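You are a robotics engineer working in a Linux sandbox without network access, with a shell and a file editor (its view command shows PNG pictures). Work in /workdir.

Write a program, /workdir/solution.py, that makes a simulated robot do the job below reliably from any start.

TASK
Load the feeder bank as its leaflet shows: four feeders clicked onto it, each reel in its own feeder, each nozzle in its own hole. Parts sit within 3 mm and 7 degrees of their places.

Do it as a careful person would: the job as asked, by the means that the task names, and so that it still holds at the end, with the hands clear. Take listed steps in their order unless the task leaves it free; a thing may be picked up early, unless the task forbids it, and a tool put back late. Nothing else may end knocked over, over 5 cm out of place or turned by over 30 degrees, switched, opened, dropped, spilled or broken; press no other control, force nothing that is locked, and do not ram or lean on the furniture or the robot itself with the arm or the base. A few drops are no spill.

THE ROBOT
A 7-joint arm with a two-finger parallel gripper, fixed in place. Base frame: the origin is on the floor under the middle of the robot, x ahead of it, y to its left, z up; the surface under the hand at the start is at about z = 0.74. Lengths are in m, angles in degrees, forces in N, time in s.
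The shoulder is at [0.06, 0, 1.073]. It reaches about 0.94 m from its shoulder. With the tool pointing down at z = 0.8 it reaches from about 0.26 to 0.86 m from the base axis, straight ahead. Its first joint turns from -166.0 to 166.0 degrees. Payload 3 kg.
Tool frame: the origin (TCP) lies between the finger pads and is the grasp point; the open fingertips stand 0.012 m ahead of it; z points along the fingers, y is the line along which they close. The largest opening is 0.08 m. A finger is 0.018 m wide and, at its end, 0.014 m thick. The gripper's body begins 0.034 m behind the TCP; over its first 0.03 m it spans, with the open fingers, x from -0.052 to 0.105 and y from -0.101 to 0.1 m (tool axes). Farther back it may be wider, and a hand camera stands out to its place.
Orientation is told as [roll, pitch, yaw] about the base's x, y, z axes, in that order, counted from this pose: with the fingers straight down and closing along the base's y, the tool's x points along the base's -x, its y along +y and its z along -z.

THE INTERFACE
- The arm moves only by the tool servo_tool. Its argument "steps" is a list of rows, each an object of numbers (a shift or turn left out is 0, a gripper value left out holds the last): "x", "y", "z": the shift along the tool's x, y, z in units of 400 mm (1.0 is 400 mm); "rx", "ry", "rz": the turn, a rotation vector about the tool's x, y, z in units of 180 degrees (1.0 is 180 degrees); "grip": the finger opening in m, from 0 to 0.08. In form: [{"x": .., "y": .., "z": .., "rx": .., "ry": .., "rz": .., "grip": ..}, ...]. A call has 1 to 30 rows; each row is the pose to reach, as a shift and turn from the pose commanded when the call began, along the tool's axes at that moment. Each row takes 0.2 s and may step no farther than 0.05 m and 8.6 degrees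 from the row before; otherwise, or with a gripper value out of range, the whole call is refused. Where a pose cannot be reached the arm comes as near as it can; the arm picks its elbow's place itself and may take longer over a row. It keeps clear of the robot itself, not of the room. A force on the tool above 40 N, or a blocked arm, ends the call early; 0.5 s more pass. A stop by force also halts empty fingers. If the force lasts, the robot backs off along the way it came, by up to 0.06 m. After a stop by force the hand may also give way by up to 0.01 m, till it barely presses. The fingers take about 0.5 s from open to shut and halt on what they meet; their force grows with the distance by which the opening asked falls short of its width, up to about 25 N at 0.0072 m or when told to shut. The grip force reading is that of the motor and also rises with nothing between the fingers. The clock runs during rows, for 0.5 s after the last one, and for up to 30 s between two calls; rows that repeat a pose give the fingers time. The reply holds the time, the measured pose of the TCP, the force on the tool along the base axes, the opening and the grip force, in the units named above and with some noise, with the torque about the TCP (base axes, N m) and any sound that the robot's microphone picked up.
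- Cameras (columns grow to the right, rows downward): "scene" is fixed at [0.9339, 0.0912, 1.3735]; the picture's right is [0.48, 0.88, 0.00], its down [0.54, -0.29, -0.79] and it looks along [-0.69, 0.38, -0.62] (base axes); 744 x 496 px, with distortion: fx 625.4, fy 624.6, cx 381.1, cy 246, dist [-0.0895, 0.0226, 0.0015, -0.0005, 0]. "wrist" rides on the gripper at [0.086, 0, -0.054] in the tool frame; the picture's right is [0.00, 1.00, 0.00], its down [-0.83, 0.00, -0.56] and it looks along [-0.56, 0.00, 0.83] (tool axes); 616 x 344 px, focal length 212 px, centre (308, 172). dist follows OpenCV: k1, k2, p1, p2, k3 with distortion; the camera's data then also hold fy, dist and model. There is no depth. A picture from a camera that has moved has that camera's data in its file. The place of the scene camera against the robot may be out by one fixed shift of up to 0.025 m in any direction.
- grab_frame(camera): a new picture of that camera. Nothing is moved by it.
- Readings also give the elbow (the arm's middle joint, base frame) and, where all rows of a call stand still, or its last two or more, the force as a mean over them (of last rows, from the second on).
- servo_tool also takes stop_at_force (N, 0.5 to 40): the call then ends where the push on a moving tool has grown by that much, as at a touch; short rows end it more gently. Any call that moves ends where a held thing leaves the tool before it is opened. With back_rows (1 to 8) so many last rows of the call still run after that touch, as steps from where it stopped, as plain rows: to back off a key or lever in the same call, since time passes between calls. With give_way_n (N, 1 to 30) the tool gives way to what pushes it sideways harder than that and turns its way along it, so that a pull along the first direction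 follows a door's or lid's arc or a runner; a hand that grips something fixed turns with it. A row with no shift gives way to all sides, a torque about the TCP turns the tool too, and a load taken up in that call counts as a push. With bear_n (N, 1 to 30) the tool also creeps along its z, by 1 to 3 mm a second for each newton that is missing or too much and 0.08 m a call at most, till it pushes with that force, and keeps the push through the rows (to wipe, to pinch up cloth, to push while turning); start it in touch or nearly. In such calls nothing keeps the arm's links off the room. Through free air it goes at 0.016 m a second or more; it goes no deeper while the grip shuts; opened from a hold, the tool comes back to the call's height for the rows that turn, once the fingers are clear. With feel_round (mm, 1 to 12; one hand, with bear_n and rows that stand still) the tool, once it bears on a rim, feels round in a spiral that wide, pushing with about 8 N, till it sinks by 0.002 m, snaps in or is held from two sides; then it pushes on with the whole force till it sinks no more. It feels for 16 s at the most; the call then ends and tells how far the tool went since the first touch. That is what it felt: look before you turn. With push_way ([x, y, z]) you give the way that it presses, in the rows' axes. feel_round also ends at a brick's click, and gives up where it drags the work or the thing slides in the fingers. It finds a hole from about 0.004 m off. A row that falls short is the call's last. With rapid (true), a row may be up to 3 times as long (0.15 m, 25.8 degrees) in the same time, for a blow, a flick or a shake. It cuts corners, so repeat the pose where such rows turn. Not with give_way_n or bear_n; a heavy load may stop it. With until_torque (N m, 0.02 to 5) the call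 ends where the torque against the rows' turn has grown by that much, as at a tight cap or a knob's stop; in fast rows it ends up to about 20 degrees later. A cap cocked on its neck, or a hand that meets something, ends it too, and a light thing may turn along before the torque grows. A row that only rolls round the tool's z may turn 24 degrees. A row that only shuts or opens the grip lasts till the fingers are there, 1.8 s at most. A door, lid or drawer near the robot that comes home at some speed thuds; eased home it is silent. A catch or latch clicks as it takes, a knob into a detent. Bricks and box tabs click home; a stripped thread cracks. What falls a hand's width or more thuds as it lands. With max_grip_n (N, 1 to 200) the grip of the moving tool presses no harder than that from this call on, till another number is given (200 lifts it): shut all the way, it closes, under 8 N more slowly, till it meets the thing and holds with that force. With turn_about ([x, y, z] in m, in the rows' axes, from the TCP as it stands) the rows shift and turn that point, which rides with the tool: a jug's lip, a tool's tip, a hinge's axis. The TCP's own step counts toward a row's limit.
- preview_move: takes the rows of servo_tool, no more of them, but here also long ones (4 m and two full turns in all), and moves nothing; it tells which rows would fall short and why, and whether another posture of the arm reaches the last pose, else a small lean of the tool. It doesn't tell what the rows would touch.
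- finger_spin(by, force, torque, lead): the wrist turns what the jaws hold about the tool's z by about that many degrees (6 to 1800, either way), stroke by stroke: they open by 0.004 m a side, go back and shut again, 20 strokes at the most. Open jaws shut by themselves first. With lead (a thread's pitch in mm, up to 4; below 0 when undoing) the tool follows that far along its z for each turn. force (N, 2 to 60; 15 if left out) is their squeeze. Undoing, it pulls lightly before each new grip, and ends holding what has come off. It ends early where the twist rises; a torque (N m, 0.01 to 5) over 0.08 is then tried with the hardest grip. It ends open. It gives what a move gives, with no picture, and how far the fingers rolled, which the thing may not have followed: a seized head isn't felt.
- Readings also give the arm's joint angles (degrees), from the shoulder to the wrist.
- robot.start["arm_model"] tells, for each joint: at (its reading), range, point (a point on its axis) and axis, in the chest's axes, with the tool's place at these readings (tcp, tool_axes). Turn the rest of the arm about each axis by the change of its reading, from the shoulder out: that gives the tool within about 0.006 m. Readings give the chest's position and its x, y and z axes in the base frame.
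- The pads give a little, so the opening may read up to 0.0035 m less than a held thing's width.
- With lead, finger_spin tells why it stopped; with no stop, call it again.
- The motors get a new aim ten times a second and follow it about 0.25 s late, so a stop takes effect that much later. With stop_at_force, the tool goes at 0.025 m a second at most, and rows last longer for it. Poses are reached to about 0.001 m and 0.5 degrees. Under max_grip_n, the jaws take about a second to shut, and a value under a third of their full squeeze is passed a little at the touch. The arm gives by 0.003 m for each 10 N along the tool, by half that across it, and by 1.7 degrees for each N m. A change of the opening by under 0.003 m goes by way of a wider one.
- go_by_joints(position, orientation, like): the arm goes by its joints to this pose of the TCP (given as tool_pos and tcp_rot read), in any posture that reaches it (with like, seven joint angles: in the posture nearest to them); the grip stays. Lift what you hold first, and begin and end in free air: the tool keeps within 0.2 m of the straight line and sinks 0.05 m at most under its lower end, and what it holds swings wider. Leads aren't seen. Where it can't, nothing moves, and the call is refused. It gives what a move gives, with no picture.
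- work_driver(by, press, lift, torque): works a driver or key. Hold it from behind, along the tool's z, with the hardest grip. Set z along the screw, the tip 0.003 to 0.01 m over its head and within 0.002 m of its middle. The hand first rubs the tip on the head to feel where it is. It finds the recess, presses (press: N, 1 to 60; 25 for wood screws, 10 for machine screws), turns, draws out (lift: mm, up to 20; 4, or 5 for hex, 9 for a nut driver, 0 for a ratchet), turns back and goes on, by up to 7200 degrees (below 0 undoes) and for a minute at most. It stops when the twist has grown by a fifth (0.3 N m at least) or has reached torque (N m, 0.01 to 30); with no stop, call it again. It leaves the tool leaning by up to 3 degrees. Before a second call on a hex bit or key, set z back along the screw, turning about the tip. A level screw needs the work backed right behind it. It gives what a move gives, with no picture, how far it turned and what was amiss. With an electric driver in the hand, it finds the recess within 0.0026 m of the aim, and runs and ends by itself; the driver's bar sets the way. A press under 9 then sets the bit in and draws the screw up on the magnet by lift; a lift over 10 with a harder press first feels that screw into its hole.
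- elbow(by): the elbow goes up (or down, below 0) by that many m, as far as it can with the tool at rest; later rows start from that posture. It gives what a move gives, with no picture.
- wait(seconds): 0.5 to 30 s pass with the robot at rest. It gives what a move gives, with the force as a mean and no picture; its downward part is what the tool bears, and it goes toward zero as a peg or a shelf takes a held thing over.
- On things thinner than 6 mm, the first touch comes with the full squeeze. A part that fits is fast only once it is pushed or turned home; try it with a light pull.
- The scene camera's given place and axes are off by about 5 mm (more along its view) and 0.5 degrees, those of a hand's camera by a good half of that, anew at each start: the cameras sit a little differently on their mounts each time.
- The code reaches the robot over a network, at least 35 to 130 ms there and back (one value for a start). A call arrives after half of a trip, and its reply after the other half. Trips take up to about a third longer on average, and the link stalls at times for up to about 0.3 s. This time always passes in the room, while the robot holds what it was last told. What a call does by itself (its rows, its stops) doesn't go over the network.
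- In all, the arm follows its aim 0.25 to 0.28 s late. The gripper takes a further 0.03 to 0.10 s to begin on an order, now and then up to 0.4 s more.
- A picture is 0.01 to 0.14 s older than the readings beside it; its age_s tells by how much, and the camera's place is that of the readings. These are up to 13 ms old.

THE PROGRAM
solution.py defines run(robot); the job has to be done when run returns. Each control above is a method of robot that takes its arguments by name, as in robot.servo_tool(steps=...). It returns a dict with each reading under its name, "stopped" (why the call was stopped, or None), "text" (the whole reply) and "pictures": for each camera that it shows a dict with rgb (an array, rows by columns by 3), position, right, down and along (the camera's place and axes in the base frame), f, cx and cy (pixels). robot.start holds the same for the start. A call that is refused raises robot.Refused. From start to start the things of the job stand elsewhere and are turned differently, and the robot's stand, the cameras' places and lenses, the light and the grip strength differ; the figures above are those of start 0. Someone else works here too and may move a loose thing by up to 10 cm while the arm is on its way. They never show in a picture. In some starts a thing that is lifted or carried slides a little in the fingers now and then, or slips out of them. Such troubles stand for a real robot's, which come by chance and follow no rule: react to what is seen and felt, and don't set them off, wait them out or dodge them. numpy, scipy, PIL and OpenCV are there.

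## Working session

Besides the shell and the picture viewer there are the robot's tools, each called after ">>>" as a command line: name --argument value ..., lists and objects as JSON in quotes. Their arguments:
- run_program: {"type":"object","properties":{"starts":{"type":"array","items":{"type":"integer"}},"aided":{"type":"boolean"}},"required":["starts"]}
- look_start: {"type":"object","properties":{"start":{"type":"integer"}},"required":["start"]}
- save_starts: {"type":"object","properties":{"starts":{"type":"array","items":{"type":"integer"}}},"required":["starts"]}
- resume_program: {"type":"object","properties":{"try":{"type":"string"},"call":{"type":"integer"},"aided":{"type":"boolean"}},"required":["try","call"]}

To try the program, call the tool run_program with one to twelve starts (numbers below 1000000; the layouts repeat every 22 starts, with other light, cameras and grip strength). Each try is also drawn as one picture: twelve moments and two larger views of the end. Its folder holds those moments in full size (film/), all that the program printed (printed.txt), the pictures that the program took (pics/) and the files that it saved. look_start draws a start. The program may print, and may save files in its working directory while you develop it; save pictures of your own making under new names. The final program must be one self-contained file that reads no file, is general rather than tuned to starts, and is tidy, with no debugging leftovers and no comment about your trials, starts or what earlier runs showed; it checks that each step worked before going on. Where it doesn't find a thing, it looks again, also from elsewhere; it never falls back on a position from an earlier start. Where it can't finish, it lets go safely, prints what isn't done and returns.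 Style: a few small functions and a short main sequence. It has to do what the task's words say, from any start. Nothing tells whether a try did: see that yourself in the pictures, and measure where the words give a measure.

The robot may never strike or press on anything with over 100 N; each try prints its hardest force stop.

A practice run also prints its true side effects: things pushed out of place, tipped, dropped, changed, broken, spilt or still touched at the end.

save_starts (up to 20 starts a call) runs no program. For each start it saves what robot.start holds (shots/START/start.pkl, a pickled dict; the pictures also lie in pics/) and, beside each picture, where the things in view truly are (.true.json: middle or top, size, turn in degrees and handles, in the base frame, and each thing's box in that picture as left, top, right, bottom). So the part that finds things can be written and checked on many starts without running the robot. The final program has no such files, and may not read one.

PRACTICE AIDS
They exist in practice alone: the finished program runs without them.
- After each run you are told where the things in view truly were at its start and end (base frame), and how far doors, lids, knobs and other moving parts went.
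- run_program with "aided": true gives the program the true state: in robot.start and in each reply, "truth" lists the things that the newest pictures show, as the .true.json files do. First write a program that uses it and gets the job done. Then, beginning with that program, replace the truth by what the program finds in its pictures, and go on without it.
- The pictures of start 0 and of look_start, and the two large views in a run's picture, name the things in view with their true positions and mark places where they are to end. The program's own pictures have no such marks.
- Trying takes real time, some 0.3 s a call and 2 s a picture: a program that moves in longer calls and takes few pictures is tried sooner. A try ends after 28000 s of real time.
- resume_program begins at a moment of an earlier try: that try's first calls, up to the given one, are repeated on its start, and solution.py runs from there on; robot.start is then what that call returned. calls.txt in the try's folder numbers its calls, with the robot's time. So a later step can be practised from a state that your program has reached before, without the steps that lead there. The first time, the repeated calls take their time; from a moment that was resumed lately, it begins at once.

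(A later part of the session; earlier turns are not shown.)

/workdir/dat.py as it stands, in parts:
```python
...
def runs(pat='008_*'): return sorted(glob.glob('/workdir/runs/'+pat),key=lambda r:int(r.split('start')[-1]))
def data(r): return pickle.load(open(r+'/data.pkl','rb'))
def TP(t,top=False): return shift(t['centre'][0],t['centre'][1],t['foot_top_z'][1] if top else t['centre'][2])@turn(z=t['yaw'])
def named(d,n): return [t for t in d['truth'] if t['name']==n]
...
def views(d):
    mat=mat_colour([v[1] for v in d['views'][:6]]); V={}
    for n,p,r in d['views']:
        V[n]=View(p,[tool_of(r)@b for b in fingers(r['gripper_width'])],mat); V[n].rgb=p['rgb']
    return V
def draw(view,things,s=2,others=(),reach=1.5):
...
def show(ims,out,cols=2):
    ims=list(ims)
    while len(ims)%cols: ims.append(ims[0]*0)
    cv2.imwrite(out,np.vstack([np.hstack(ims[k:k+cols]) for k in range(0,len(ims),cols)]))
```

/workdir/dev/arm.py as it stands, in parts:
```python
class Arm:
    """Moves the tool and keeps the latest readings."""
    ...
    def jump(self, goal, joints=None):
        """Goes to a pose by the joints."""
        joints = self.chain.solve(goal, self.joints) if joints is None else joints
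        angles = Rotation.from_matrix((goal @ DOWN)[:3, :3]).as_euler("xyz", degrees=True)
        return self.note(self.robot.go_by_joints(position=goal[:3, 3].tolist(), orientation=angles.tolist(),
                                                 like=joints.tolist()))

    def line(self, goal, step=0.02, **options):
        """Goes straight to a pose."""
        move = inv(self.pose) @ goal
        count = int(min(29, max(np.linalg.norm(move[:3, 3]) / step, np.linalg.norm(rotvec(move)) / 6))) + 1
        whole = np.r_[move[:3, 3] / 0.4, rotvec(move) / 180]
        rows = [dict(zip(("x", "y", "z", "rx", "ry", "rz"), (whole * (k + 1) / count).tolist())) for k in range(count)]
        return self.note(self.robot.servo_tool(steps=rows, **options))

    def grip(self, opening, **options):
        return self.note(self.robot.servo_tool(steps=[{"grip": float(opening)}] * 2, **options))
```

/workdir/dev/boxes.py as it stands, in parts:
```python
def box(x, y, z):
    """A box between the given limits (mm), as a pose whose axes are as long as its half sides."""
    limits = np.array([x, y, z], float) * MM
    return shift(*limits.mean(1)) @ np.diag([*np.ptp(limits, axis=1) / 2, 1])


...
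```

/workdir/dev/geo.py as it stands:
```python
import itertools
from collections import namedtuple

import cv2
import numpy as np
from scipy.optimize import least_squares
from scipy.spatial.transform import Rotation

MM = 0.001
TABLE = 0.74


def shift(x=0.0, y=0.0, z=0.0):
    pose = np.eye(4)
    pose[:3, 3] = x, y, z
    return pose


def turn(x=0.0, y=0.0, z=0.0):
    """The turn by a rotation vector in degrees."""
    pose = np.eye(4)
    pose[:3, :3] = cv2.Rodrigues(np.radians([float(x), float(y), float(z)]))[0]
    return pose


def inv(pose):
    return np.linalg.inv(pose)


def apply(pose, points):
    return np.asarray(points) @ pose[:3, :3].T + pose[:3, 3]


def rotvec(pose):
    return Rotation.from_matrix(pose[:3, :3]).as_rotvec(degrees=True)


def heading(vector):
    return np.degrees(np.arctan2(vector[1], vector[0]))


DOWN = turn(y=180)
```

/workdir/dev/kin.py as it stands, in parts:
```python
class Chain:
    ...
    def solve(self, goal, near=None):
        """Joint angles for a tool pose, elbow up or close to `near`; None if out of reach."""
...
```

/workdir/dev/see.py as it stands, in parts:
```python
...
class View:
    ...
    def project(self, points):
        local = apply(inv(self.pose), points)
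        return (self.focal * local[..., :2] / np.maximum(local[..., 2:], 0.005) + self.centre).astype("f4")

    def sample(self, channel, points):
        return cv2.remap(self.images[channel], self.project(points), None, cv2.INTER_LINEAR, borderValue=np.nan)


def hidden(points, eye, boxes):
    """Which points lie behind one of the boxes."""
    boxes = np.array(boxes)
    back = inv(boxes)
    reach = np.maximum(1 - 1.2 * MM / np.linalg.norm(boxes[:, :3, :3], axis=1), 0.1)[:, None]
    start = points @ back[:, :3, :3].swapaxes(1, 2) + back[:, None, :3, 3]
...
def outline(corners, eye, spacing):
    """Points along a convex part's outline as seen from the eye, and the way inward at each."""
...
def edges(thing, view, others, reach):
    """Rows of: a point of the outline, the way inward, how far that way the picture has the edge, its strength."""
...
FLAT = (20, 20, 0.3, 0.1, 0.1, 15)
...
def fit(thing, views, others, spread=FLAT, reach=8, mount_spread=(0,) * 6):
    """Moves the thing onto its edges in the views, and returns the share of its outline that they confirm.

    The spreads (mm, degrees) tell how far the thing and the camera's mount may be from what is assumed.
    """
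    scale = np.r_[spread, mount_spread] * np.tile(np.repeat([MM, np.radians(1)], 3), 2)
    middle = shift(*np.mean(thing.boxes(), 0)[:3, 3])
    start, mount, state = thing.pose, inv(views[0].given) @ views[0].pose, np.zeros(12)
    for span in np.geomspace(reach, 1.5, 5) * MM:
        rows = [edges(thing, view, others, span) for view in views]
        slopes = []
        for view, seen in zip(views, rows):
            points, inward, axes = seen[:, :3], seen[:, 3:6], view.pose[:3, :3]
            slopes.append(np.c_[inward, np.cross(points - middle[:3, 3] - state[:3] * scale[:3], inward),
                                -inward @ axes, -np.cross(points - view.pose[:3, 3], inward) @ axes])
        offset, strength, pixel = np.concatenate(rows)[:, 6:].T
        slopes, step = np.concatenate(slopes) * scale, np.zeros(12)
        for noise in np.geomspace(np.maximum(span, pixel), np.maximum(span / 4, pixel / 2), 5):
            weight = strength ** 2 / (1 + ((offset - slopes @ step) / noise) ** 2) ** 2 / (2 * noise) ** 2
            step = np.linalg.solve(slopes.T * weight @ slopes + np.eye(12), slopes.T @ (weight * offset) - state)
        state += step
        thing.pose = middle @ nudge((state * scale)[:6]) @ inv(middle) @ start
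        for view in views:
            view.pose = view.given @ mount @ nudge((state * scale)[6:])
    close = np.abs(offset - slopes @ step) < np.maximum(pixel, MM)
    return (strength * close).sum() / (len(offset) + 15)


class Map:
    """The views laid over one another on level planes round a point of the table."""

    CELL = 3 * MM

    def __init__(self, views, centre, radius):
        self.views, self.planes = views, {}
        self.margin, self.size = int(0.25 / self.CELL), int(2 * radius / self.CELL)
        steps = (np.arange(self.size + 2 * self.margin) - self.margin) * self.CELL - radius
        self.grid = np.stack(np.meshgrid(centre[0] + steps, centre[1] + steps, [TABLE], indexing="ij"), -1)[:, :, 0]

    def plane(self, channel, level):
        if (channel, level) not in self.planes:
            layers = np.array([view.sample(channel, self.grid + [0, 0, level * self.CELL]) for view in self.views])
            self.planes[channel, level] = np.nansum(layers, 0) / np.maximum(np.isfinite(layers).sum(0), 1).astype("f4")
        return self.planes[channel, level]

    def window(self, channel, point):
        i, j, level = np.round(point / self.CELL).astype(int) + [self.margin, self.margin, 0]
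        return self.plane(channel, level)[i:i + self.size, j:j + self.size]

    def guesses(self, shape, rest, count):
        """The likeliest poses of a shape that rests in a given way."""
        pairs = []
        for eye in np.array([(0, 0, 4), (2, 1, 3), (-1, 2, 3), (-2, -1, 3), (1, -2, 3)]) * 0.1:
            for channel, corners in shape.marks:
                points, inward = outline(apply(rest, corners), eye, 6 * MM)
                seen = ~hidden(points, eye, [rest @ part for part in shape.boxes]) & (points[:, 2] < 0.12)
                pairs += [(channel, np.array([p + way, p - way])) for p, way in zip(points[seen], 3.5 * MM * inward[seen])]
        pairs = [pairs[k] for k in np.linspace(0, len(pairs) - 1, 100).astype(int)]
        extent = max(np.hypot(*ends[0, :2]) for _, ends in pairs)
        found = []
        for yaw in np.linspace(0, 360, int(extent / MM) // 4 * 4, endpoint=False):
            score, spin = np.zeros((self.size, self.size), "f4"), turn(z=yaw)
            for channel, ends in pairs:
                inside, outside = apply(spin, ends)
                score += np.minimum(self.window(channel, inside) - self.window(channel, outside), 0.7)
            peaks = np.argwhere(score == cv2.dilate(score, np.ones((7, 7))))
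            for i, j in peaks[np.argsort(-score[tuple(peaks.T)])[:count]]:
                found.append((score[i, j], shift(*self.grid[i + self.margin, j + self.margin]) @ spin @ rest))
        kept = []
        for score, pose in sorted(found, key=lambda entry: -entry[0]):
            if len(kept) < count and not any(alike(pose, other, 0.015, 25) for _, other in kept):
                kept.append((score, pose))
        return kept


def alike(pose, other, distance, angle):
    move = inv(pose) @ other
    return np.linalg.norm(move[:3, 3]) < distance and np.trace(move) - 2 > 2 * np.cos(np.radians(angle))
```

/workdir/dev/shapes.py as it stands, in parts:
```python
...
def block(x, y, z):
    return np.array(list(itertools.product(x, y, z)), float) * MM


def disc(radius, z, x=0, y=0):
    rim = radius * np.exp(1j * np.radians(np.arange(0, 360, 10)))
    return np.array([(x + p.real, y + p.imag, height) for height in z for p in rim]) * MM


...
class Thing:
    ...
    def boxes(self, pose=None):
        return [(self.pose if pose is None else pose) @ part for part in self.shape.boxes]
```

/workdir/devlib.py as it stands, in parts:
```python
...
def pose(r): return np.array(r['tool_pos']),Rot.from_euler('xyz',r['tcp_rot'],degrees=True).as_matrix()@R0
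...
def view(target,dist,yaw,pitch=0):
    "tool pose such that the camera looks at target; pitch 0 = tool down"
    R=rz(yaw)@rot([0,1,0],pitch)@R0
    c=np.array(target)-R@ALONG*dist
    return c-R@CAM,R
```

```bash
cd /workdir; cat >> dat.py <<'E'
def calib(d,V):
    S=[v for n,v in V.items() if n[:2] in('s0','s1') or n[0]=='c']
    t=Thing('bank',TP(named(d,'feeder bank')[0],1))
    fit(t,S,[],FLAT,10,(5,5,8,.5,.5,.5)); fit(t,S,[],FLAT,3,(5,5,8,.5,.5,.5))
    M=inv(S[0].given)@S[0].pose
    for v in V.values(): v.pose=v.given@M
    return t
def truths(d):
    out=[]
    R=named(d,'mini reel'); R=sorted(R,key=lambda t:(inv(TP(R[0]))@TP(t))[0,3])
    for t,n in zip(R,('white','yellow','blue','red')): out.append((n+' reel',TP(t)))
    for t in named(d,'placer nozzle'): out.append(('nozzle',TP(t)@shift(z=-.016)))
    for t in named(d,'tape feeder'): out.append(('feeder',TP(t)@shift(y=.001,z=-.019) if t['tilt']<20 else TP(t)))
    for n in('feeder stand','reel stand'): out+=[(n,TP(t,1)) for t in named(d,n)]
    for t in d['truth']:
        if 'leaflet' in t['name']: out.append(('leaflet',shift(*t['centre'][:2],.74)@turn(z=t['yaw'])@shift(y=-.0965)))
    return out
def err(T,t):
    c=[P for n,P in T if n in t.name and (n!='feeder' or t.name=='feeder')]
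    if not c: return np.zeros(4)+999
    P=min(c,key=lambda P:np.linalg.norm((P-t.pose)[:3,3])); E=inv(P)@t.pose
    return np.r_[E[:3,3]*1000,(heading(E[:3,1])-90+90)%180-90]
E
cat > t2.py <<'E'
from dat import *
for r in runs()[int(sys.argv[1]):int(sys.argv[2])]:
    d=data(r); V=views(d); S=[v for n,v in V.items() if n[:2] in('s0','s1') or n[0]=='c']; bank=calib(d,V); T=truths(d)
    m=Map(S,bank.pose[:2,3],.4); print(r)
    for name,sh in SHAPES.items():
        if name=='bank': continue
        for k,rest in enumerate(sh.rests):
            t0=time.time(); g=m.guesses(sh,rest,8 if name=='feeder' and k==0 else 4); t1=time.time(); o=[]
            for s,P in g:
                t=Thing(name,P); q=fit(t,S,bank.boxes()); e=err(T,t)
                o.append(f"{s:.0f}/{q:.2f}"+(f"[{e[0]:.0f},{e[1]:.0f},{e[3]:.0f}]" if np.hypot(*e[:2])<30 else ''))
            print(f'  {name[:12]:12s} {t1-t0:.1f} {time.time()-t1:.1f}',*o)
E
export OMP_NUM_THREADS=1 OPENBLAS_NUM_THREADS=1; (python t2.py 0 2 > /tmp/a.txt &  python t2.py 2 4 > /tmp/b.txt; wait); cat /tmp/a.txt /tmp/b.txt
```

```text
/workdir/runs/008_start22
  feeder       5.0 2.6 15/0.22 14/0.25 14/0.26 14/0.47[1,1,-0] 13/0.20[13,26,-46] 13/0.18 13/0.15 13/0.23
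  feeder       5.7 1.6 17/0.21 16/0.18 15/0.21 15/0.16
  feeder       2.8 1.3 16/0.24 16/0.31[19,-7,0] 16/0.23[-10,24,-72] 15/0.23[-13,4,21]
  feeder stand 2.5 0.5 28/0.56[-0,0,0] 28/0.56[-0,0,0] 27/0.33 24/0.32[-15,-12,-90]
  reel stand   3.3 0.7 29/0.50 25/0.28 24/0.50 22/0.29
  leaflet      7.0 0.3 56/0.53[1,3,0] 41/0.42 40/0.52[6,3,0] 38/0.46
  blue reel    6.6 0.3 20/0.43[-0,0,-1] 19/0.43[-0,0,-1] 12/0.12 11/0.12
  red reel     6.4 0.3 19/0.26[-8,3,6] 18/0.24[-11,2,0] 14/0.14 14/0.25[6,1,9]
  yellow reel  5.9 0.3 25/0.46[1,1,-1] 24/0.46[1,1,-1] 14/0.09 13/0.07
  white reel   4.2 0.4 33/0.60[0,-0,-1] 33/0.60[0,-0,-1] 21/0.23 18/0.15
  green nozzle 1.1 0.6 55/0.59[-0,0,-83] 54/0.59[-0,0,7] 54/0.59[-0,0,7] 54/0.59[-0,0,-83]
  orange nozzl 1.2 0.8 65/0.87[0,0,10] 65/0.87[0,0,-80] 64/0.87[0,0,10] 64/0.87[0,0,-80]
/workdir/runs/008_start23
  feeder       4.7 2.8 14/0.14 14/0.16 13/0.15 13/0.49[1,-1,-0] 12/0.17 12/0.09 12/0.18 12/0.23
  feeder       4.6 1.1 28/0.62[-19,3,-7] 25/0.63[-20,3,-7] 20/0.27 17/0.62[-19,4,-7]
  feeder       2.5 1.3 21/0.43 18/0.19 16/0.16[-9,-8,30] 16/0.29
  feeder stand 2.6 0.4 30/0.58[-0,-0,0] 26/0.58[-0,-0,0] 25/0.38 25/0.31[-26,-0,0]
  reel stand   2.8 0.4 22/0.62[0,0,0] 21/0.35 21/0.35 19/0.26
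  leaflet      7.2 0.4 53/0.54[-2,2,0] 40/0.61 39/0.61 38/0.61
  blue reel    6.0 0.3 19/0.43[0,0,-1] 19/0.43[0,1,-1] 13/0.10 12/0.09
  red reel     6.7 0.4 19/0.25[-6,3,7] 18/0.25[-6,3,7] 14/0.37[-0,2,1] 14/0.37[-0,2,1]
  yellow reel  6.4 0.2 26/0.46[2,0,-0] 25/0.46[2,0,-0] 12/0.28[-4,-0,-10] 11/0.23[9,-0,-15]
  white reel   4.2 0.2 31/0.61[1,1,-0] 31/0.61[1,1,-0] 29/0.04 29/0.05
  green nozzle 1.0 0.4 53/0.63[-1,-0,-13] 53/0.63[-1,-0,77] 51/0.63[-1,-0,77] 50/0.63[-1,-0,-13]
  orange nozzl 0.7 0.4 67/0.85[-0,-1,79] 66/0.85[-0,-1,-11] 65/0.85[-0,-1,-11] 65/0.85[-0,-1,79]
/workdir/runs/008_start24
  feeder       4.2 2.6 13/0.17 13/0.19 13/0.20 12/0.21 12/0.21[-11,14,10] 12/0.14 12/0.17 12/0.17
  feeder       5.4 1.6 27/0.63[-19,4,-7] 16/0.63[-19,4,-7] 14/0.26 14/0.26
  feeder       2.7 1.6 16/0.26 16/0.31[17,-13,-1] 15/0.37 15/0.20
  feeder stand 2.8 0.6 29/0.55[0,-0,-0] 27/0.55[0,-0,-0] 24/0.37 24/0.37
  reel stand   3.3 0.4 25/0.38 24/0.38 21/0.33 20/0.59[1,-1,-0]
  leaflet      7.5 0.3 59/0.51[-3,2,0] 45/0.59 44/0.59 44/0.58
  blue reel    5.6 0.3 16/0.32[1,-2,-2] 16/0.33[1,-0,0] 12/0.17[-14,0,-26] 11/0.11
  red reel     6.7 0.4 19/0.25[-10,-1,-1] 19/0.25[-10,-1,-1] 15/0.07 14/0.06
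  yellow reel  7.0 0.4 24/0.46[1,-1,-0] 24/0.46[1,-1,-0] 15/0.20[-9,-1,-17] 13/0.21[-7,-2,-15]
  white reel   4.8 0.3 29/0.56[-0,-1,-1] 28/0.56[-0,-1,-1] 17/0.21 17/0.26
  green nozzle 1.2 0.4 53/0.62[-1,-1,73] 53/0.62[-1,-1,-17] 53/0.62[-1,-1,73] 52/0.62[-1,-1,-17]
  orange nozzl 0.8 0.4 48/0.69[2,1,-16] 47/0.69[2,1,74] 47/0.69[2,1,74] 46/0.69[2,1,-16]
/workdir/runs/008_start27
  feeder       4.4 2.0 17/0.20 15/0.21 14/0.22[9,20,-41] 14/0.18 14/0.29[15,10,17] 14/0.15 13/0.22 13/0.24
  feeder       4.5 0.9 17/0.26 16/0.20 15/0.32 14/0.20
  feeder       2.4 1.2 17/0.19[-15,-12,60] 15/0.21 15/0.18 15/0.21
  feeder stand 2.6 0.4 32/0.57[-0,-1,0] 32/0.57[-0,-1,0] 24/0.37 23/0.36
  reel stand   3.0 0.4 26/0.37 26/0.37 21/0.57[0,-0,1] 19/0.57[0,-0,1]
  leaflet      7.0 0.4 52/0.48[0,2,0] 47/0.64 46/0.57 46/0.59
  blue reel    5.9 0.3 21/0.35[-1,-1,0] 19/0.34[-1,-1,0] 18/0.14 18/0.12
  red reel     6.2 0.3 18/0.21[-5,-1,-9] 17/0.21[-5,-1,-9] 14/0.17[9,2,0] 13/0.25[0,1,-1]
  yellow reel  5.5 0.4 24/0.40[3,-1,-0] 23/0.40[3,-1,-0] 15/0.09 15/0.09
  white reel   3.8 0.3 22/0.43[1,-2,-1] 21/0.43[1,-2,-1] 16/0.32 16/0.28
  green nozzle 1.1 0.4 60/0.75[-0,1,62] 60/0.75[-0,1,-28] 60/0.75[-0,1,62] 60/0.75[-0,1,-28]
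  orange nozzl 0.7 0.4 32/0.19[9,-0,-49] 32/0.23[-0,1,-29] 32/0.23[-0,1,61] 32/0.23[-0,1,-29]
```

```bash
cd /workdir; cat > t3.py <<'E'
from dat import *
d=data('runs/008_start23'); V=views(d); S=[v for n,v in V.items() if n[:2] in('s0','s1') or n[0]=='c']; bank=calib(d,V); T=truths(d)
things=[bank]; print(list(V))
for n,P in T:
    if n=='nozzle':
        c=[Thing(k+' nozzle',P) for k in('green','orange')]; things.append(max(c,key=lambda t:fit(t,S,[])))
    elif n=='feeder' and P[2,3]<.752:
        c=[Thing(n,shift(*P[:2,3],.74)@turn(z=heading(P[:3,0])+y-7)@SHAPES[n].rests[1]@shift(z=-.019)) for y in(0,180)]
        things.append(max(c,key=lambda t:fit(t,S,[])))
    else: things.append(Thing(n,P))
for t in things:
    o=[b for x in things if x is not t for b in x.boxes()]
    print(t.name,fit(t,list(V.values()),o,FLAT,4),err(T,t))
show([draw(V[n],things,1.4) for n in ('s0_0','s180_0','stand_0','reel_0','lie8_0','c1')],'v/a.png')
E
python t3.py
```

```text
['s0_-25', 's0_0', 's0_25', 's180_18', 's180_0', 's180_-18', 'c0', 'c1', 'noz5', 'noz6', 'lie8_0', 'lie8_180', 'lie10_0', 'lie10_180', 'stand_0', 'stand_180', 'reel_0', 'reel_180']
bank 0.9208838135749713 [999. 999. 999. 999.]
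white reel 0.8322072121260748 [ 0.92  0.83 -0.21  0.55]
yellow reel 0.7009962988433553 [ 0.55  0.16  0.   -0.01]
blue reel 0.7176765094192059 [ 1.24  0.04 -0.02  0.01]
red reel 0.6657774124649309 [-0.75  0.86 -0.1   0.86]
green nozzle 0.6938180170186302 [-0.79  0.58 -0.05 -0.73]
orange nozzle 0.8506279472012523 [-0.46 -1.07  0.18  0.16]
feeder 0.5458042956434682 [ 0.6  -1.37 -0.4  -0.41]
feeder 0.6189598156444059 [-19.82   2.98  -0.12  -6.22]
feeder 0.5155568541393918 [ 0.21 -1.24 -0.55  0.17]
feeder 0.6120271011254834 [-19.39   3.58  -0.06  -6.62]
feeder stand 0.736593622346999 [ 0.03 -0.36 -0.07  0.06]
reel stand 0.7344075234731584 [ 0.29  0.15 -0.19  0.17]
leaflet 0.5802787595159755 [ 0.73  2.8   0.17 -0.13]
```

View /workdir/v/a.png

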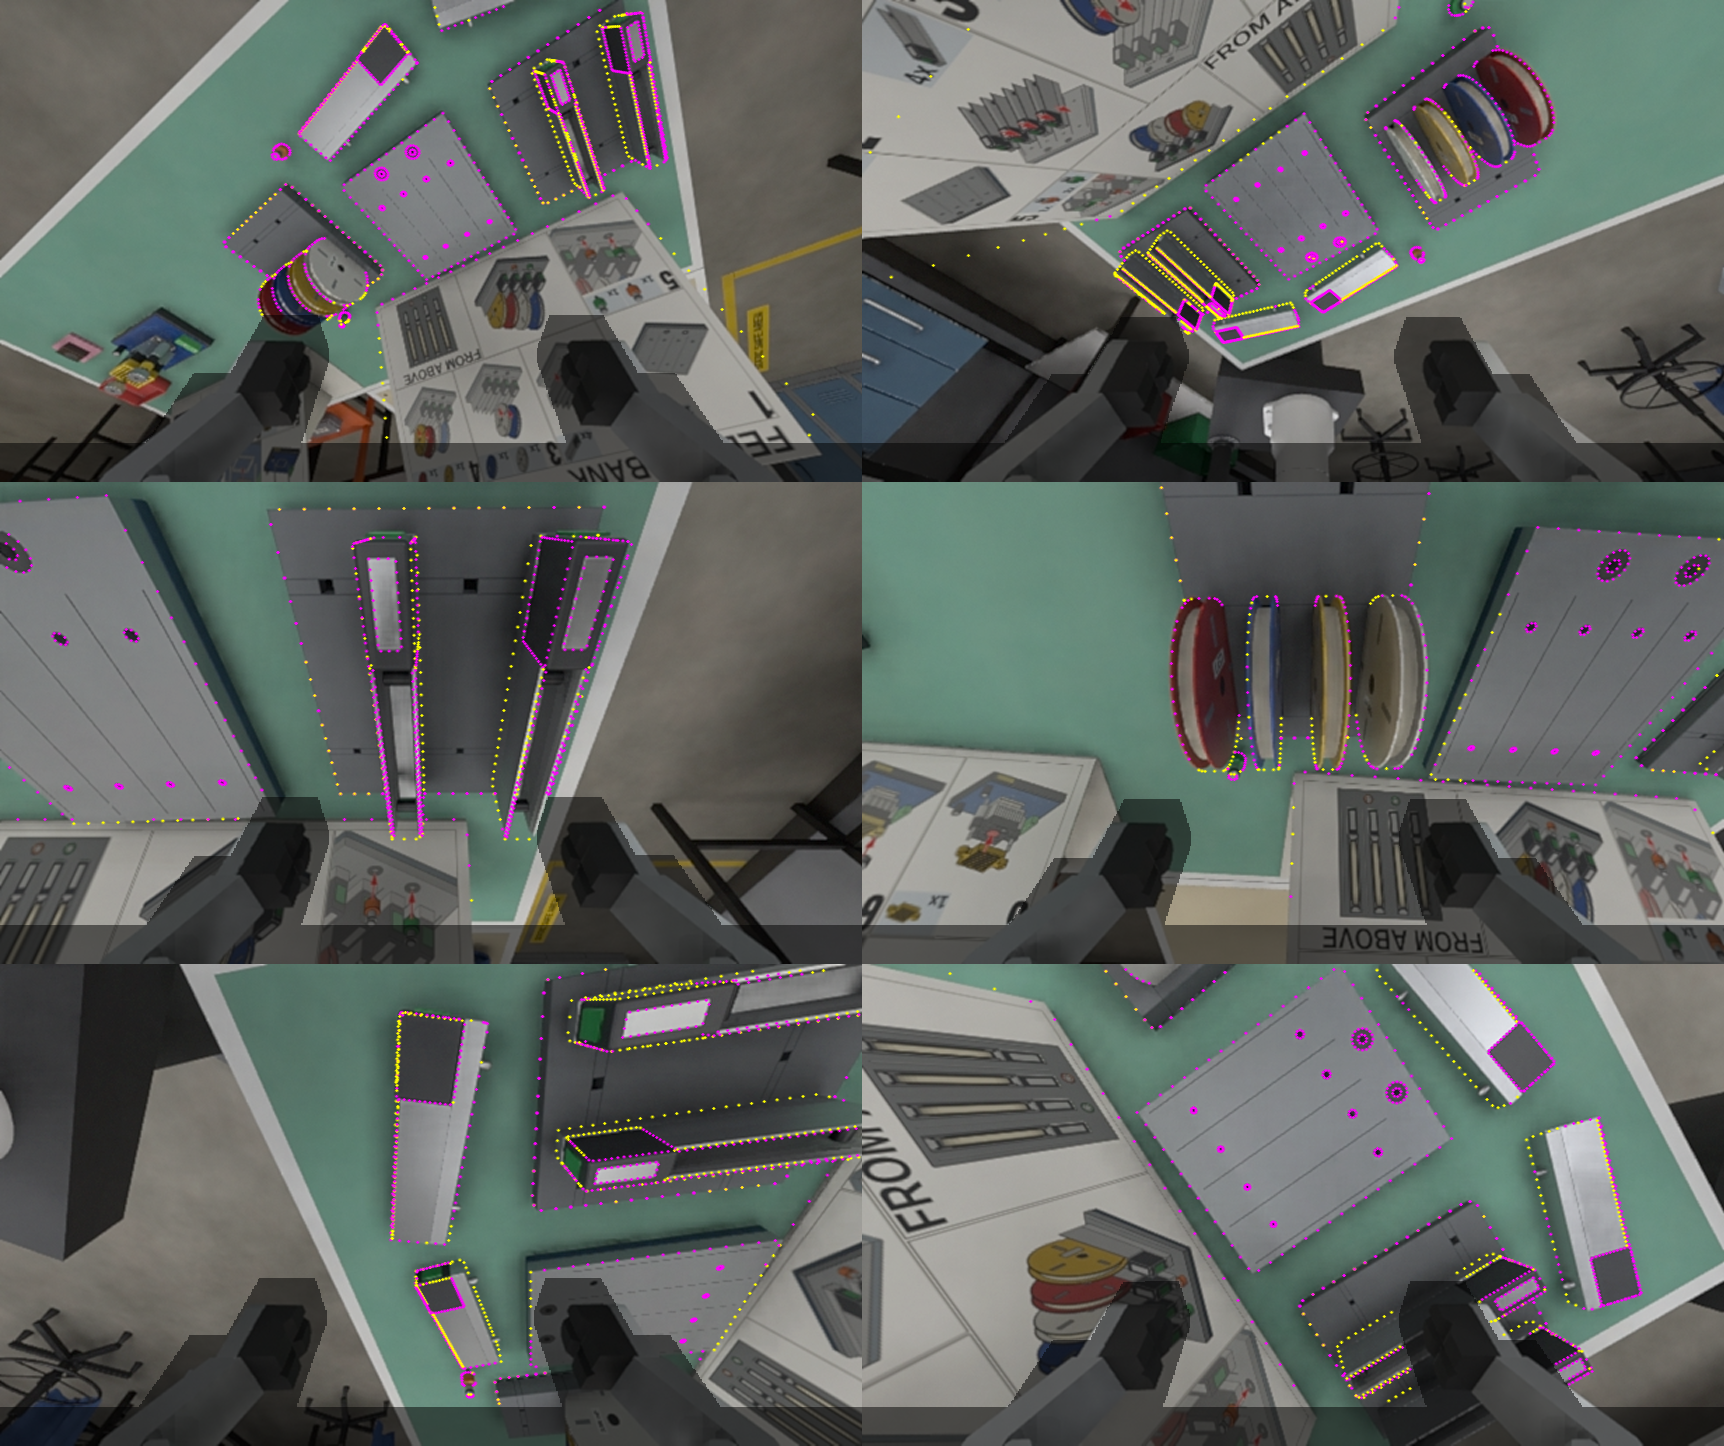

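```bash
cd /workdir; cat >> dat.py <<'E'
def world(d,V):
    S=[v for n,v in V.items() if n[:2] in('s0','s1') or n[0]=='c']; bank=calib(d,V); T=truths(d); things=[bank]
    for n,P in T:
        if n=='nozzle':
            c=[Thing(k+' nozzle',P) for k in('green','orange')]; things.append(max(c,key=lambda t:fit(t,S,[])))
        elif n=='feeder' and P[2,2]>.9 and abs(P[2,3]-.753)>.0004 and P[2,3]<.7526:
            c=[Thing(n,shift(*P[:2,3],.74)@turn(z=heading(P[:3,0])+y+e)@SHAPES[n].rests[k]@shift(z=-.019)) for y in(0,180) for k,e in((1,-7),(2,7),(1,7),(2,-7))]
            things.append(max(c,key=lambda t:fit(t,S,[],(20,20,2,5,5,15))))
        else: things.append(Thing(n,P))
    return things
def rest_of(things,t): return [b for x in things if x is not t for b in x.boxes()]
E
cat > dims.py <<'E'
from dat import *
def feeder(p):
    return [("light", block((-p['lx'],p['lx']),(p['ly0'],p['ly1']),(p['lz'],)))]+[("dark", block((s*p['hx'],),(p['hy0'],p['hy1']),(p['hz0'],p['hz1']))) for s in(-1,1)]\
      +[("light", block((s*p['wx0'],s*p['wx1']),(-33,75),(p['wz'],))) for s in(-1,1)]+[("grey", block((s*9,),(p['by0'],p['by1']),(p['bz0'],p['bz1']))) for s in(-1,1)]\
      +[("light",block((-r,r),(p[k]-r,p[k]+r),(-7,-1))) for k,r in(('p0',1.5),('p1',1))]
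def noz(c): return lambda p:[(c, disc(p['r'],(p['z0'],p['z1']))),("light",disc(p['tr'],(p['tz'],))),("dark",disc(p['kr'],(p['kz']-.7,p['kz']+.7)))]
def leaf(p): return [("white", apply(turn(x=-p['lean']), block((-p['w'],p['w']),(0,),(0,p['h']))))]
def bankm(p): return [("grey", block((-p['w'],p['w']),(-p['d'],p['d']),(0,)))]+[("dark",disc(r,(0,),s*p['nx'],p['ny'])) for s in(-1,1) for r in(p['r0'],p['r1'])]+[("dark",disc(p[r],(0,),x*p['pitch'],p[y])) for x in(-1.5,-.5,.5,1.5) for r,y in(('r2','y0'),('r3','y1'))]
which=sys.argv[1]
J={'feeder':(feeder,dict(lx=4.25,ly0=-71,ly1=-41,lz=46,hx=9,hy0=-75,hy1=-33,hz0=12,hz1=45,wx0=7.7,wx1=8.9,wz=44,by0=-75,by1=75,bz0=0,bz1=44,p0=-54,p1=46),.4),
 'orange nozzle':(noz('orange'),dict(r=8,z0=9,z1=18,tr=3.5,tz=32,kr=4.3,kz=28),.5),'green nozzle':(noz('green'),dict(r=8,z0=9,z1=18,tr=3.5,tz=32,kr=4.3,kz=28),.5),
 'leaflet':(leaf,dict(lean=27,w=210,h=297),1.),'bank':(bankm,dict(w=78,d=95,nx=24,ny=-79,r0=8,r1=3.25,r2=3,r3=2,y0=-42,y1=58,pitch=36),.15)}
make,p,step=J[which]; inst=[]
if which=='leaflet': SHAPES[which]=SHAPES[which]._replace(boxes=[box((0,1),(0,1),(0,1))])
for r in [runs()[k] for k in (1,2,7,8,11)]:
    d=data(r); V=views(d); W=world(d,V)
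    for t in W:
        if t.name!=which: continue
        vs=sorted(V.values(),key=lambda v:-len(edges(t,v,[],.002))/np.linalg.norm((v.pose-t.pose)[:3,3])**(0 if which=='leaflet' else 1))[:4]
        inst.append((t,vs,rest_of(W,t)))
    keep={id(v) for _,vs,_ in inst for v in vs}
    if which=='feeder' and len(inst)>14: break
def setp(p):
    for t,_,_ in inst: t.shape=t.shape._replace(marks=make(p))
def score(p):
    setp(p); r=np.concatenate([edges(t,v,o,step*4*MM) for t,vs,o in inst for v in vs]); return (r[:,7]*np.exp(-(r[:,6]/r[:,8]/(3 if which=='leaflet' else 1.2))**2)).mean()
for it in range(3):
    setp(p)
    for t,vs,o in inst: fit(t,vs,o,FLAT,3)
    for k in p:
        xs=p[k]+step*np.arange(-2,3)*(2.5 if it==0 else 1); ys=np.array([score({**p,k:x}) for x in xs]); w=(ys-ys.min()+1e-9)**4; p[k]=float(xs@w/w.sum())
    print(which,round(score(p),3),{k:round(v,1) for k,v in p.items()},flush=True)
E
export OMP_NUM_THREADS=1 OPENBLAS_NUM_THREADS=1; (python dims.py feeder > /tmp/a.txt 2>&1 &  (for k in leaflet bank "orange nozzle" "green nozzle"; do python dims.py "$k" | tail -2; done) > /tmp/b.txt 2>&1; wait); cat /tmp/a.txt /tmp/b.txt
```

```text
feeder 0.549 {'lx': 4.5, 'ly0': -71.2, 'ly1': -40.8, 'lz': 45.8, 'hx': 8.3, 'hy0': -75.5, 'hy1': -32.7, 'hz0': 12.8, 'hz1': 45.6, 'wx0': 7.2, 'wx1': 9.4, 'wz': 43.3, 'by0': -74.1, 'by1': 76.1, 'bz0': -1.9, 'bz1': 44.2, 'p0': -54.8, 'p1': 45.2}
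feeder 0.566 {'lx': 4.6, 'ly0': -71.3, 'ly1': -40.9, 'lz': 45.9, 'hx': 8.3, 'hy0': -75.5, 'hy1': -32.6, 'hz0': 12.9, 'hz1': 45.6, 'wx0': 7.0, 'wx1': 9.5, 'wz': 42.9, 'by0': -73.8, 'by1': 76.4, 'bz0': -1.7, 'bz1': 44.1, 'p0': -54.8, 'p1': 45.5}
feeder 0.574 {'lx': 4.6, 'ly0': -71.3, 'ly1': -41.0, 'lz': 46.0, 'hx': 8.3, 'hy0': -75.5, 'hy1': -32.5, 'hz0': 12.9, 'hz1': 45.5, 'wx0': 6.9, 'wx1': 9.6, 'wz': 42.7, 'by0': -73.0, 'by1': 76.5, 'bz0': -1.9, 'bz1': 43.9, 'p0': -54.8, 'p1': 45.5}
leaflet 0.824 {'lean': 28.4, 'w': 210.4, 'h': 295.2}
leaflet 0.825 {'lean': 28.4, 'w': 210.3, 'h': 295.5}
bank 0.902 {'w': 78.5, 'd': 95.4, 'nx': 24.0, 'ny': -79.0, 'r0': 7.7, 'r1': 2.8, 'r2': 2.6, 'r3': 1.8, 'y0': -42.0, 'y1': 57.9, 'pitch': 36.0}
bank 0.903 {'w': 78.5, 'd': 95.4, 'nx': 23.9, 'ny': -79.1, 'r0': 7.8, 'r1': 2.7, 'r2': 2.6, 'r3': 1.8, 'y0': -42.0, 'y1': 57.9, 'pitch': 36.0}
orange nozzle 0.842 {'r': 7.9, 'z0': 10.1, 'z1': 18.2, 'tr': 4.4, 'tz': 30.2, 'kr': 1.7, 'kz': 27.4}
orange nozzle 0.842 {'r': 7.9, 'z0': 10.1, 'z1': 18.1, 'tr': 4.3, 'tz': 30.4, 'kr': 1.7, 'kz': 27.4}
green nozzle 0.769 {'r': 7.5, 'z0': 8.6, 'z1': 15.8, 'tr': 4.5, 'tz': 30.4, 'kr': 1.7, 'kz': 27.4}
green nozzle 0.78 {'r': 7.3, 'z0': 8.3, 'z1': 14.8, 'tr': 4.5, 'tz': 30.2, 'kr': 1.7, 'kz': 27.4}
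```

```bash
cd /workdir; cat > dev/shapes.py <<'E'


# marks: convex parts, each with the channel that shows its outline; boxes: its bulk; rests: how it can lie on a level
Shape = namedtuple("Shape", "marks boxes rests")


def block(x, y, z):
    return np.array(list(itertools.product(x, y, z)), float) * MM


def disc(radius, z, x=0, y=0):
    rim = radius * np.exp(1j * np.radians(np.arange(0, 360, 10)))
    return np.array([(x + p.real, y + p.imag, height) for height in z for p in rim]) * MM


def slab(width, depth, height):
    size = (-width / 2, width / 2), (-depth / 2, depth / 2), (-height, 0)
    return Shape([("grey", block(*size)), ("dark", block(*size))], [box(*size)], [shift(z=height * MM)])


def reel(colour):
    return Shape([(colour, apply(turn(y=90), disc(50, flange))) for flange in ((-5.5, -4.5), (4.5, 5.5))],
                 [turn(x=angle) @ box((-5.5, 5.5), (-47, 47), (-20, 20)) for angle in range(0, 180, 45)],
                 [shift(z=0.053), shift(z=0.0055) @ turn(y=90)])


def nozzle(colour):
    return Shape([(colour, disc(7.8, (10, 18))), ("light", disc(4, (31,))), ("dark", np.r_[disc(1, (0,)), disc(3, (10,))])],
                 [box((-7, 7), (-7, 7), (10, 18)), box((-4, 4), (-4, 4), (6, 32)), box((-2, 2), (-2, 2), (0, 6))],
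                 [np.eye(4), shift(y=0.016, z=0.008) @ turn(x=90)])


LANES = (-54, -18, 18, 54)
SIDES = (-1, 1)
LEAN = turn(x=-28.4)
SHAPES = {
    "bank": Shape([("grey", block((-78, 78), (-95, 95), (0,)))]
                  + [("dark", disc(radius, (0,), x, -79)) for x in (-24, 24) for radius in (7.8, 2.8)]
                  + [("dark", disc(radius, (0,), x, y)) for x in LANES for radius, y in ((2.6, -42), (1.8, 58))],
                  [box((-78, 78), (-95, 95), (-22, 0))], [shift(z=0.022)]),
    "leaflet": Shape([("white", apply(LEAN, block((-210, 210), (0,), (0, 297))))],
                     [LEAN @ box((-210, 210), (0, 4), (0, 297)), LEAN @ box((-210, 210), (0, 90), (0, 220))], [np.eye(4)]),
    "feeder stand": slab(140, 170, 13),
    "reel stand": slab(136, 186, 23),
    "feeder": Shape([("light", block((-4.5, 4.5), (-71.2, -41), (46,)))]
                    + [("dark", block((side * 8.4,), (-75, -32.7), (12.5, 45.5))) for side in SIDES]
                    + [("grey", block((side * 9,), (-74.5, 76), (0, 44.5))) for side in SIDES]
                    + [("light", block((side * 7.3, side * 9.2), (-33, 76), (43.5,))) for side in SIDES],
                    [box((-9, 9), (-75, 76), (0, 44)), box((-8.5, 8.5), (-76, -33), (12, 46))]
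                    + [box((-2.5, 2.5), (y - 2.5, y + 2.5), (-8, 0)) for y in (-55, 45)],
                    [shift(z=0.013)] + [shift(z=0.009) @ turn(y=side * 90) @ shift(z=-0.022) for side in SIDES]),
    **{colour + " reel": reel(colour) for colour in ("blue", "red", "yellow", "white")},
    **{colour + " nozzle": nozzle(colour) for colour in ("green", "orange")},
}


class Thing:
    def __init__(self, name, pose):
        self.name, self.shape, self.pose, self.support = name, SHAPES[name], pose, 0

    def boxes(self, pose=None):
        return [(self.pose if pose is None else pose) @ part for part in self.shape.boxes]

    def middle(self):
        return self.boxes()[0][:3, 3]
E
python - <<'E'
s=open('/workdir/dev/see.py').read()
i=s.index('class Map:'); j=s.index('def alike')
s=s[:i]+'''class Map:
    """The views laid over one another on level planes round a point of the table."""

    CELL = 3 * MM
    MARGIN = 84

    def __init__(self, views, centre, radius):
        self.views, self.planes, self.size = views, {}, int(2 * radius / self.CELL)
        self.corner = np.array([centre[0] - radius, centre[1] - radius, TABLE])

    def plane(self, channel, level):
        if (channel, level) not in self.planes:
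            origin = self.corner + np.array([-self.MARGIN, -self.MARGIN, level]) * self.CELL
            cells = np.c_[[0, self.CELL, 0, 0], [self.CELL, 0, 0, 0], [*origin, 1]]
            layers = np.array([view.flatten(channel, cells, self.size + 2 * self.MARGIN) for view in self.views])
            self.planes[channel, level] = np.nansum(layers, 0) / np.maximum(np.isfinite(layers).sum(0, "f4"), 1)
        return self.planes[channel, level]

    def window(self, channel, i, j, level):
        i, j = i + self.MARGIN, j + self.MARGIN
        return self.plane(channel, level)[i:i + self.size, j:j + self.size]

    def guesses(self, shape, rest, count):
        """The likeliest poses of a shape that rests in a given way."""
        names, pairs = [], []
        for eye in np.array([(0, 0, 4), (2, 1, 3), (-1, 2, 3), (-2, -1, 3), (1, -2, 3)]) * 0.1:
            for channel, corners in shape.marks:
                corners = apply(rest, corners)
                points, inward = outline(corners, eye, 20 * MM)
                depth = np.minimum(((corners.mean(0) - points) * inward).sum(1, keepdims=True), 3.5 * MM)
                seen = ~hidden(points, eye, [rest @ part for part in shape.boxes]) & (points[:, 2] < 0.12)
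                pairs += list(np.stack([points + depth * inward, points - 3.5 * MM * inward], 1)[seen])
                names += [channel] * seen.sum()
        pairs, found = np.array(pairs), []
        chosen = np.linspace(0, len(names) - 1, 100).astype(int)
        for yaw in np.linspace(0, 360, int(np.abs(pairs[..., :2]).max() / MM) // 4 * 4, endpoint=False):
            cells = np.round(apply(turn(z=yaw), pairs) / self.CELL).astype(int).tolist()
            score = sum(np.minimum(self.window(names[k], *cells[k][0]) - self.window(names[k], *cells[k][1]), 0.7)
                        for k in chosen)
            peaks = np.argwhere(score == cv2.dilate(score, np.ones((7, 7))))
            for i, j in peaks[np.argsort(-score[tuple(peaks.T)])[:count]]:
                found.append((score[i, j], shift(*self.corner + [i * self.CELL, j * self.CELL, 0]) @ turn(z=yaw) @ rest))
        kept = []
        for score, pose in sorted(found, key=lambda entry: -entry[0]):
            if len(kept) < count and not any(alike(pose, other, 0.015, 25) for _, other in kept):
                kept.append((score, pose))
        return kept


'''+s[j:]
s=s.replace('''        return cv2.remap(self.images[channel], self.project(points), None, cv2.INTER_LINEAR, borderValue=np.nan)
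''','''        return cv2.remap(self.images[channel], self.project(points), None, cv2.INTER_LINEAR, borderValue=np.nan)

    def flatten(self, channel, cells, size):
        """The channel on a plane, given as the matrix that takes (column, row, 1) to a point in the room."""
        lens = np.c_[np.eye(3, 2) * self.focal, [*self.centre, 1]]
        return cv2.warpPerspective(self.images[channel], lens @ inv(self.pose)[:3] @ cells, (size, size),
                                   flags=cv2.INTER_LINEAR | cv2.WARP_INVERSE_MAP, borderValue=np.nan)
''').replace("middle = shift(*np.mean(thing.boxes(), 0)[:3, 3])","middle = shift(*thing.middle())")
open('/workdir/dev/see.py','w').write(s)
E
cat > t2.py <<'E'
from dat import *
cv2.setNumThreads(1)
for r in runs()[int(sys.argv[1]):int(sys.argv[2])]:
    d=data(r); V=views(d); S=[v for n,v in V.items() if n[:2] in('s0','s1') or n[0]=='c']; bank=calib(d,V); T=truths(d)
    m=Map(S,bank.pose[:2,3],.4); print(r)
    for name,sh in SHAPES.items():
        if name not in sys.argv[3:]: continue
        for k,rest in enumerate(sh.rests[:3 if name=='feeder' else 1]):
            t0=time.time(); g=m.guesses(sh,rest,6 if name=='feeder' and k==0 else 4); t1=time.time(); o=[]
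            for s,P in g:
                t=Thing(name,P); q=fit(t,S,bank.boxes(),(20,20,2,3,3,15) if k else FLAT); e=err(T,t)
                o.append(f"{s:.0f}/{q:.2f}"+(f"[{e[0]:.0f},{e[1]:.0f},{e[3]:.0f}]" if np.hypot(*e[:2])<25 else ''))
            print(f'  {name[:12]:12s} {t1-t0:.1f} {time.time()-t1:.1f}',*o)
E
export OMP_NUM_THREADS=1 OPENBLAS_NUM_THREADS=1; (python t2.py 1 4 feeder leaflet "red reel" > /tmp/a.txt &  python t2.py 4 7 feeder leaflet "red reel" > /tmp/b.txt; wait); cat /tmp/a.txt /tmp/b.txt
```

```text
/workdir/runs/008_start23
  leaflet      5.8 0.2 64/0.69[1,2,0] 40/0.45 39/0.59 39/0.60
  feeder       2.2 2.3 25/0.48[1,-1,-0] 22/0.51[1,-1,-0] 17/0.28 16/0.51[1,-1,-0] 15/0.17 15/0.25[0,-11,4]
  feeder       2.3 1.9 23/0.33 20/0.39 20/0.36 18/0.16
  feeder       1.6 1.2 34/0.65[-19,3,-7] 27/0.66[-20,4,-7] 20/0.39 18/0.27
  red reel     2.0 0.4 21/0.53[-0,1,0] 19/0.54[-0,1,0] 10/0.16[14,4,22] 10/0.14[-17,-2,25]
/workdir/runs/008_start24
  leaflet      4.7 0.2 66/0.72[0,1,0] 42/0.56 42/0.57 42/0.58
  feeder       2.0 1.9 24/0.39[1,-2,-1] 19/0.46[1,-2,-1] 19/0.45[1,-2,-1] 18/0.28 18/0.26[17,1,4] 17/0.24[-8,6,-24]
  feeder       2.2 1.3 21/0.35 18/0.34 17/0.29[18,-14,-1] 17/0.18
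  feeder       1.4 1.4 34/0.61[-19,3,-7] 19/0.44 16/0.33 16/0.30
  red reel     2.2 0.5 17/0.27[-10,0,-0] 17/0.43[0,-0,0] 10/0.14[-21,-3,33] 10/0.26[-6,-1,-9]
/workdir/runs/008_start27
  leaflet      6.2 0.2 59/0.63[1,1,0] 44/0.60 43/0.61 43/0.57
  feeder       2.5 2.5 26/0.45[1,-1,-0] 23/0.48[1,-2,-0] 20/0.28 18/0.29 17/0.24 16/0.29
  feeder       2.3 1.6 19/0.32[20,-13,-1] 16/0.20 16/0.31[20,3,-1] 15/0.18
  feeder       1.6 1.5 19/0.22 17/0.31 16/0.21[-15,-13,4] 16/0.47[11,15,52]
  red reel     2.2 0.5 23/0.43[-0,0,-0] 22/0.43[-0,0,-0] 11/0.27[-3,-1,-10] 11/0.18[19,-3,-31]
/workdir/runs/008_start29
  leaflet      5.5 0.2 61/0.80[-0,1,0] 37/0.57 37/0.48 36/0.54
  feeder       2.3 2.4 23/0.51[1,-2,-0] 22/0.53[1,-2,-1] 21/0.54[0,-1,-0] 19/0.31[17,3,3] 19/0.32 18/0.32
  feeder       2.1 1.3 19/0.34[18,-13,1] 18/0.35[18,8,1] 17/0.38 17/0.17
  feeder       1.4 1.7 24/0.57[-19,4,-12] 20/0.35[18,8,-0] 18/0.19 18/0.25
  red reel     2.4 0.6 23/0.51[-0,-0,0] 21/0.52[-0,-0,-0] 13/0.34[-5,-2,-8] 10/0.32[-5,-2,-11]
/workdir/runs/008_start30
  leaflet      4.8 0.3 64/0.71[-0,2,-0] 39/0.47 38/0.43 37/0.44
  feeder       2.1 2.0 20/0.57[0,-2,-0] 18/0.24 18/0.32 17/0.20 16/0.18 16/0.22
  feeder       2.0 1.5 19/0.30[19,-13,0] 18/0.24[20,-14,-3] 18/0.33 18/0.31[-17,9,-2]
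  feeder       1.5 1.4 20/0.20 18/0.03 17/0.22 17/0.20
  red reel     2.8 0.5 26/0.58[-1,-0,1] 25/0.58[-1,-0,1] 12/0.02 11/0.34[-2,-1,-12]
/workdir/runs/008_start31
  leaflet      5.6 0.3 55/0.59[2,4,0] 41/0.61 40/0.54 40/0.58
  feeder       2.6 2.4 21/0.49[1,0,-0] 20/0.49[1,-0,-0] 20/0.31 19/0.53[1,-0,-0] 18/0.31 18/0.30
  feeder       2.1 1.3 17/0.35 16/0.13 16/0.12 15/0.18
  feeder       1.5 1.1 22/0.51[-1,20,-89] 18/0.23 18/0.08 18/0.23
  red reel     2.2 0.4 21/0.53[2,1,0] 20/0.53[2,1,0] 10/0.25[-8,-0,-13] 10/0.05
```

```bash
cd /workdir; cat > dev/exp3.py <<'E'

def run(robot):
    arm=Arm(robot); log=open('log.txt','w'); rng=np.random.default_rng(0)
    print(robot.start['arm_model']['range'],file=log)
    for k in range(14):
        r,a=rng.uniform(.42,.8),rng.uniform(-10,30)
        G=turn(z=a)@shift(r,0,.95)@turn(z=rng.uniform(0,180))@DOWN; o=[]
        def L(goal): o.append('%5.1f %4.1f'%tuple((inv(goal)@arm.pose)[:2,3]*1000))
        arm.jump(shift(z=.06)@G,arm.chain.solve(G)); arm.line(shift(z=.02)@G); L(G)
        arm.jump(G); L(G); arm.jump(G); L(G)
        c=shift(*(G-arm.pose)[:3,3]); arm.jump(c@G); L(G)
        for d in (.004,.008): arm.jump(shift(z=-d)@c@G); L(G)
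        arm.grip(rng.choice([.03,.0])); arm.grip(.02); L(G)
        print(*o,arm.opening,sep=' |',file=log)
E
cat dev/geo.py dev/boxes.py dev/kin.py dev/arm.py dev/exp3.py > solution.py
```

```text
(no output)
```

>>> run_program --starts '[3]' --aided true

```text
start 3: the program ran to its end; ended at 150 s after 126 calls; force stops 3, the hardest at 55 N; side effects: none; picture: runs/013_start3/film.png
truly, at the start (base frame, m): feeder bank middle [0.627, 0.027, 0.751], turned -44.0 degrees; mini reel middle [0.787, -0.083, 0.793], turned -45.0 degrees; mini reel middle [0.739, -0.035, 0.793], turned -45.0 degrees; mini reel middle [0.811, -0.107, 0.793], turned -45.0 degrees; mini reel middle [0.763, -0.059, 0.793], turned -45.0 degrees; placer nozzle middle [0.64, -0.166, 0.756], turned 99.0 degrees; placer nozzle middle [0.794, 0.023, 0.756], turned 112.0 degrees; tape feeder middle [0.406, 0.173, 0.772], turned -50.0 degrees; tape feeder middle [0.428, 0.147, 0.772], turned -50.0 degrees; tape feeder middle [0.45, 0.121, 0.772], turned -50.0 degrees; tape feeder middle [0.472, 0.095, 0.772], turned -50.0 degrees; feeder stand middle [0.439, 0.134, 0.746], turned -50.0 degrees; reel stand middle [0.753, -0.093, 0.751], turned -45.0 degrees
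truly, at the end (base frame, m): feeder bank middle [0.627, 0.027, 0.751], turned -44.0 degrees; mini reel middle [0.787, -0.083, 0.793], turned -45.0 degrees; mini reel middle [0.739, -0.035, 0.793], turned -45.0 degrees; mini reel middle [0.811, -0.107, 0.793], turned -45.0 degrees; mini reel middle [0.763, -0.059, 0.793], turned -45.0 degrees; placer nozzle middle [0.64, -0.166, 0.756], turned 99.0 degrees; placer nozzle middle [0.794, 0.023, 0.756], turned 112.0 degrees; tape feeder middle [0.406, 0.173, 0.772], turned -50.0 degrees; tape feeder middle [0.428, 0.147, 0.772], turned -50.0 degrees; tape feeder middle [0.45, 0.121, 0.772], turned -50.0 degrees; tape feeder middle [0.472, 0.095, 0.772], turned -50.0 degrees; feeder stand middle [0.439, 0.134, 0.746], turned -50.0 degrees; feeder bank leaflet middle [0.789, 0.205, 0.873], turned -46.0 degrees; reel stand middle [0.753, -0.093, 0.751], turned -45.0 degrees
```

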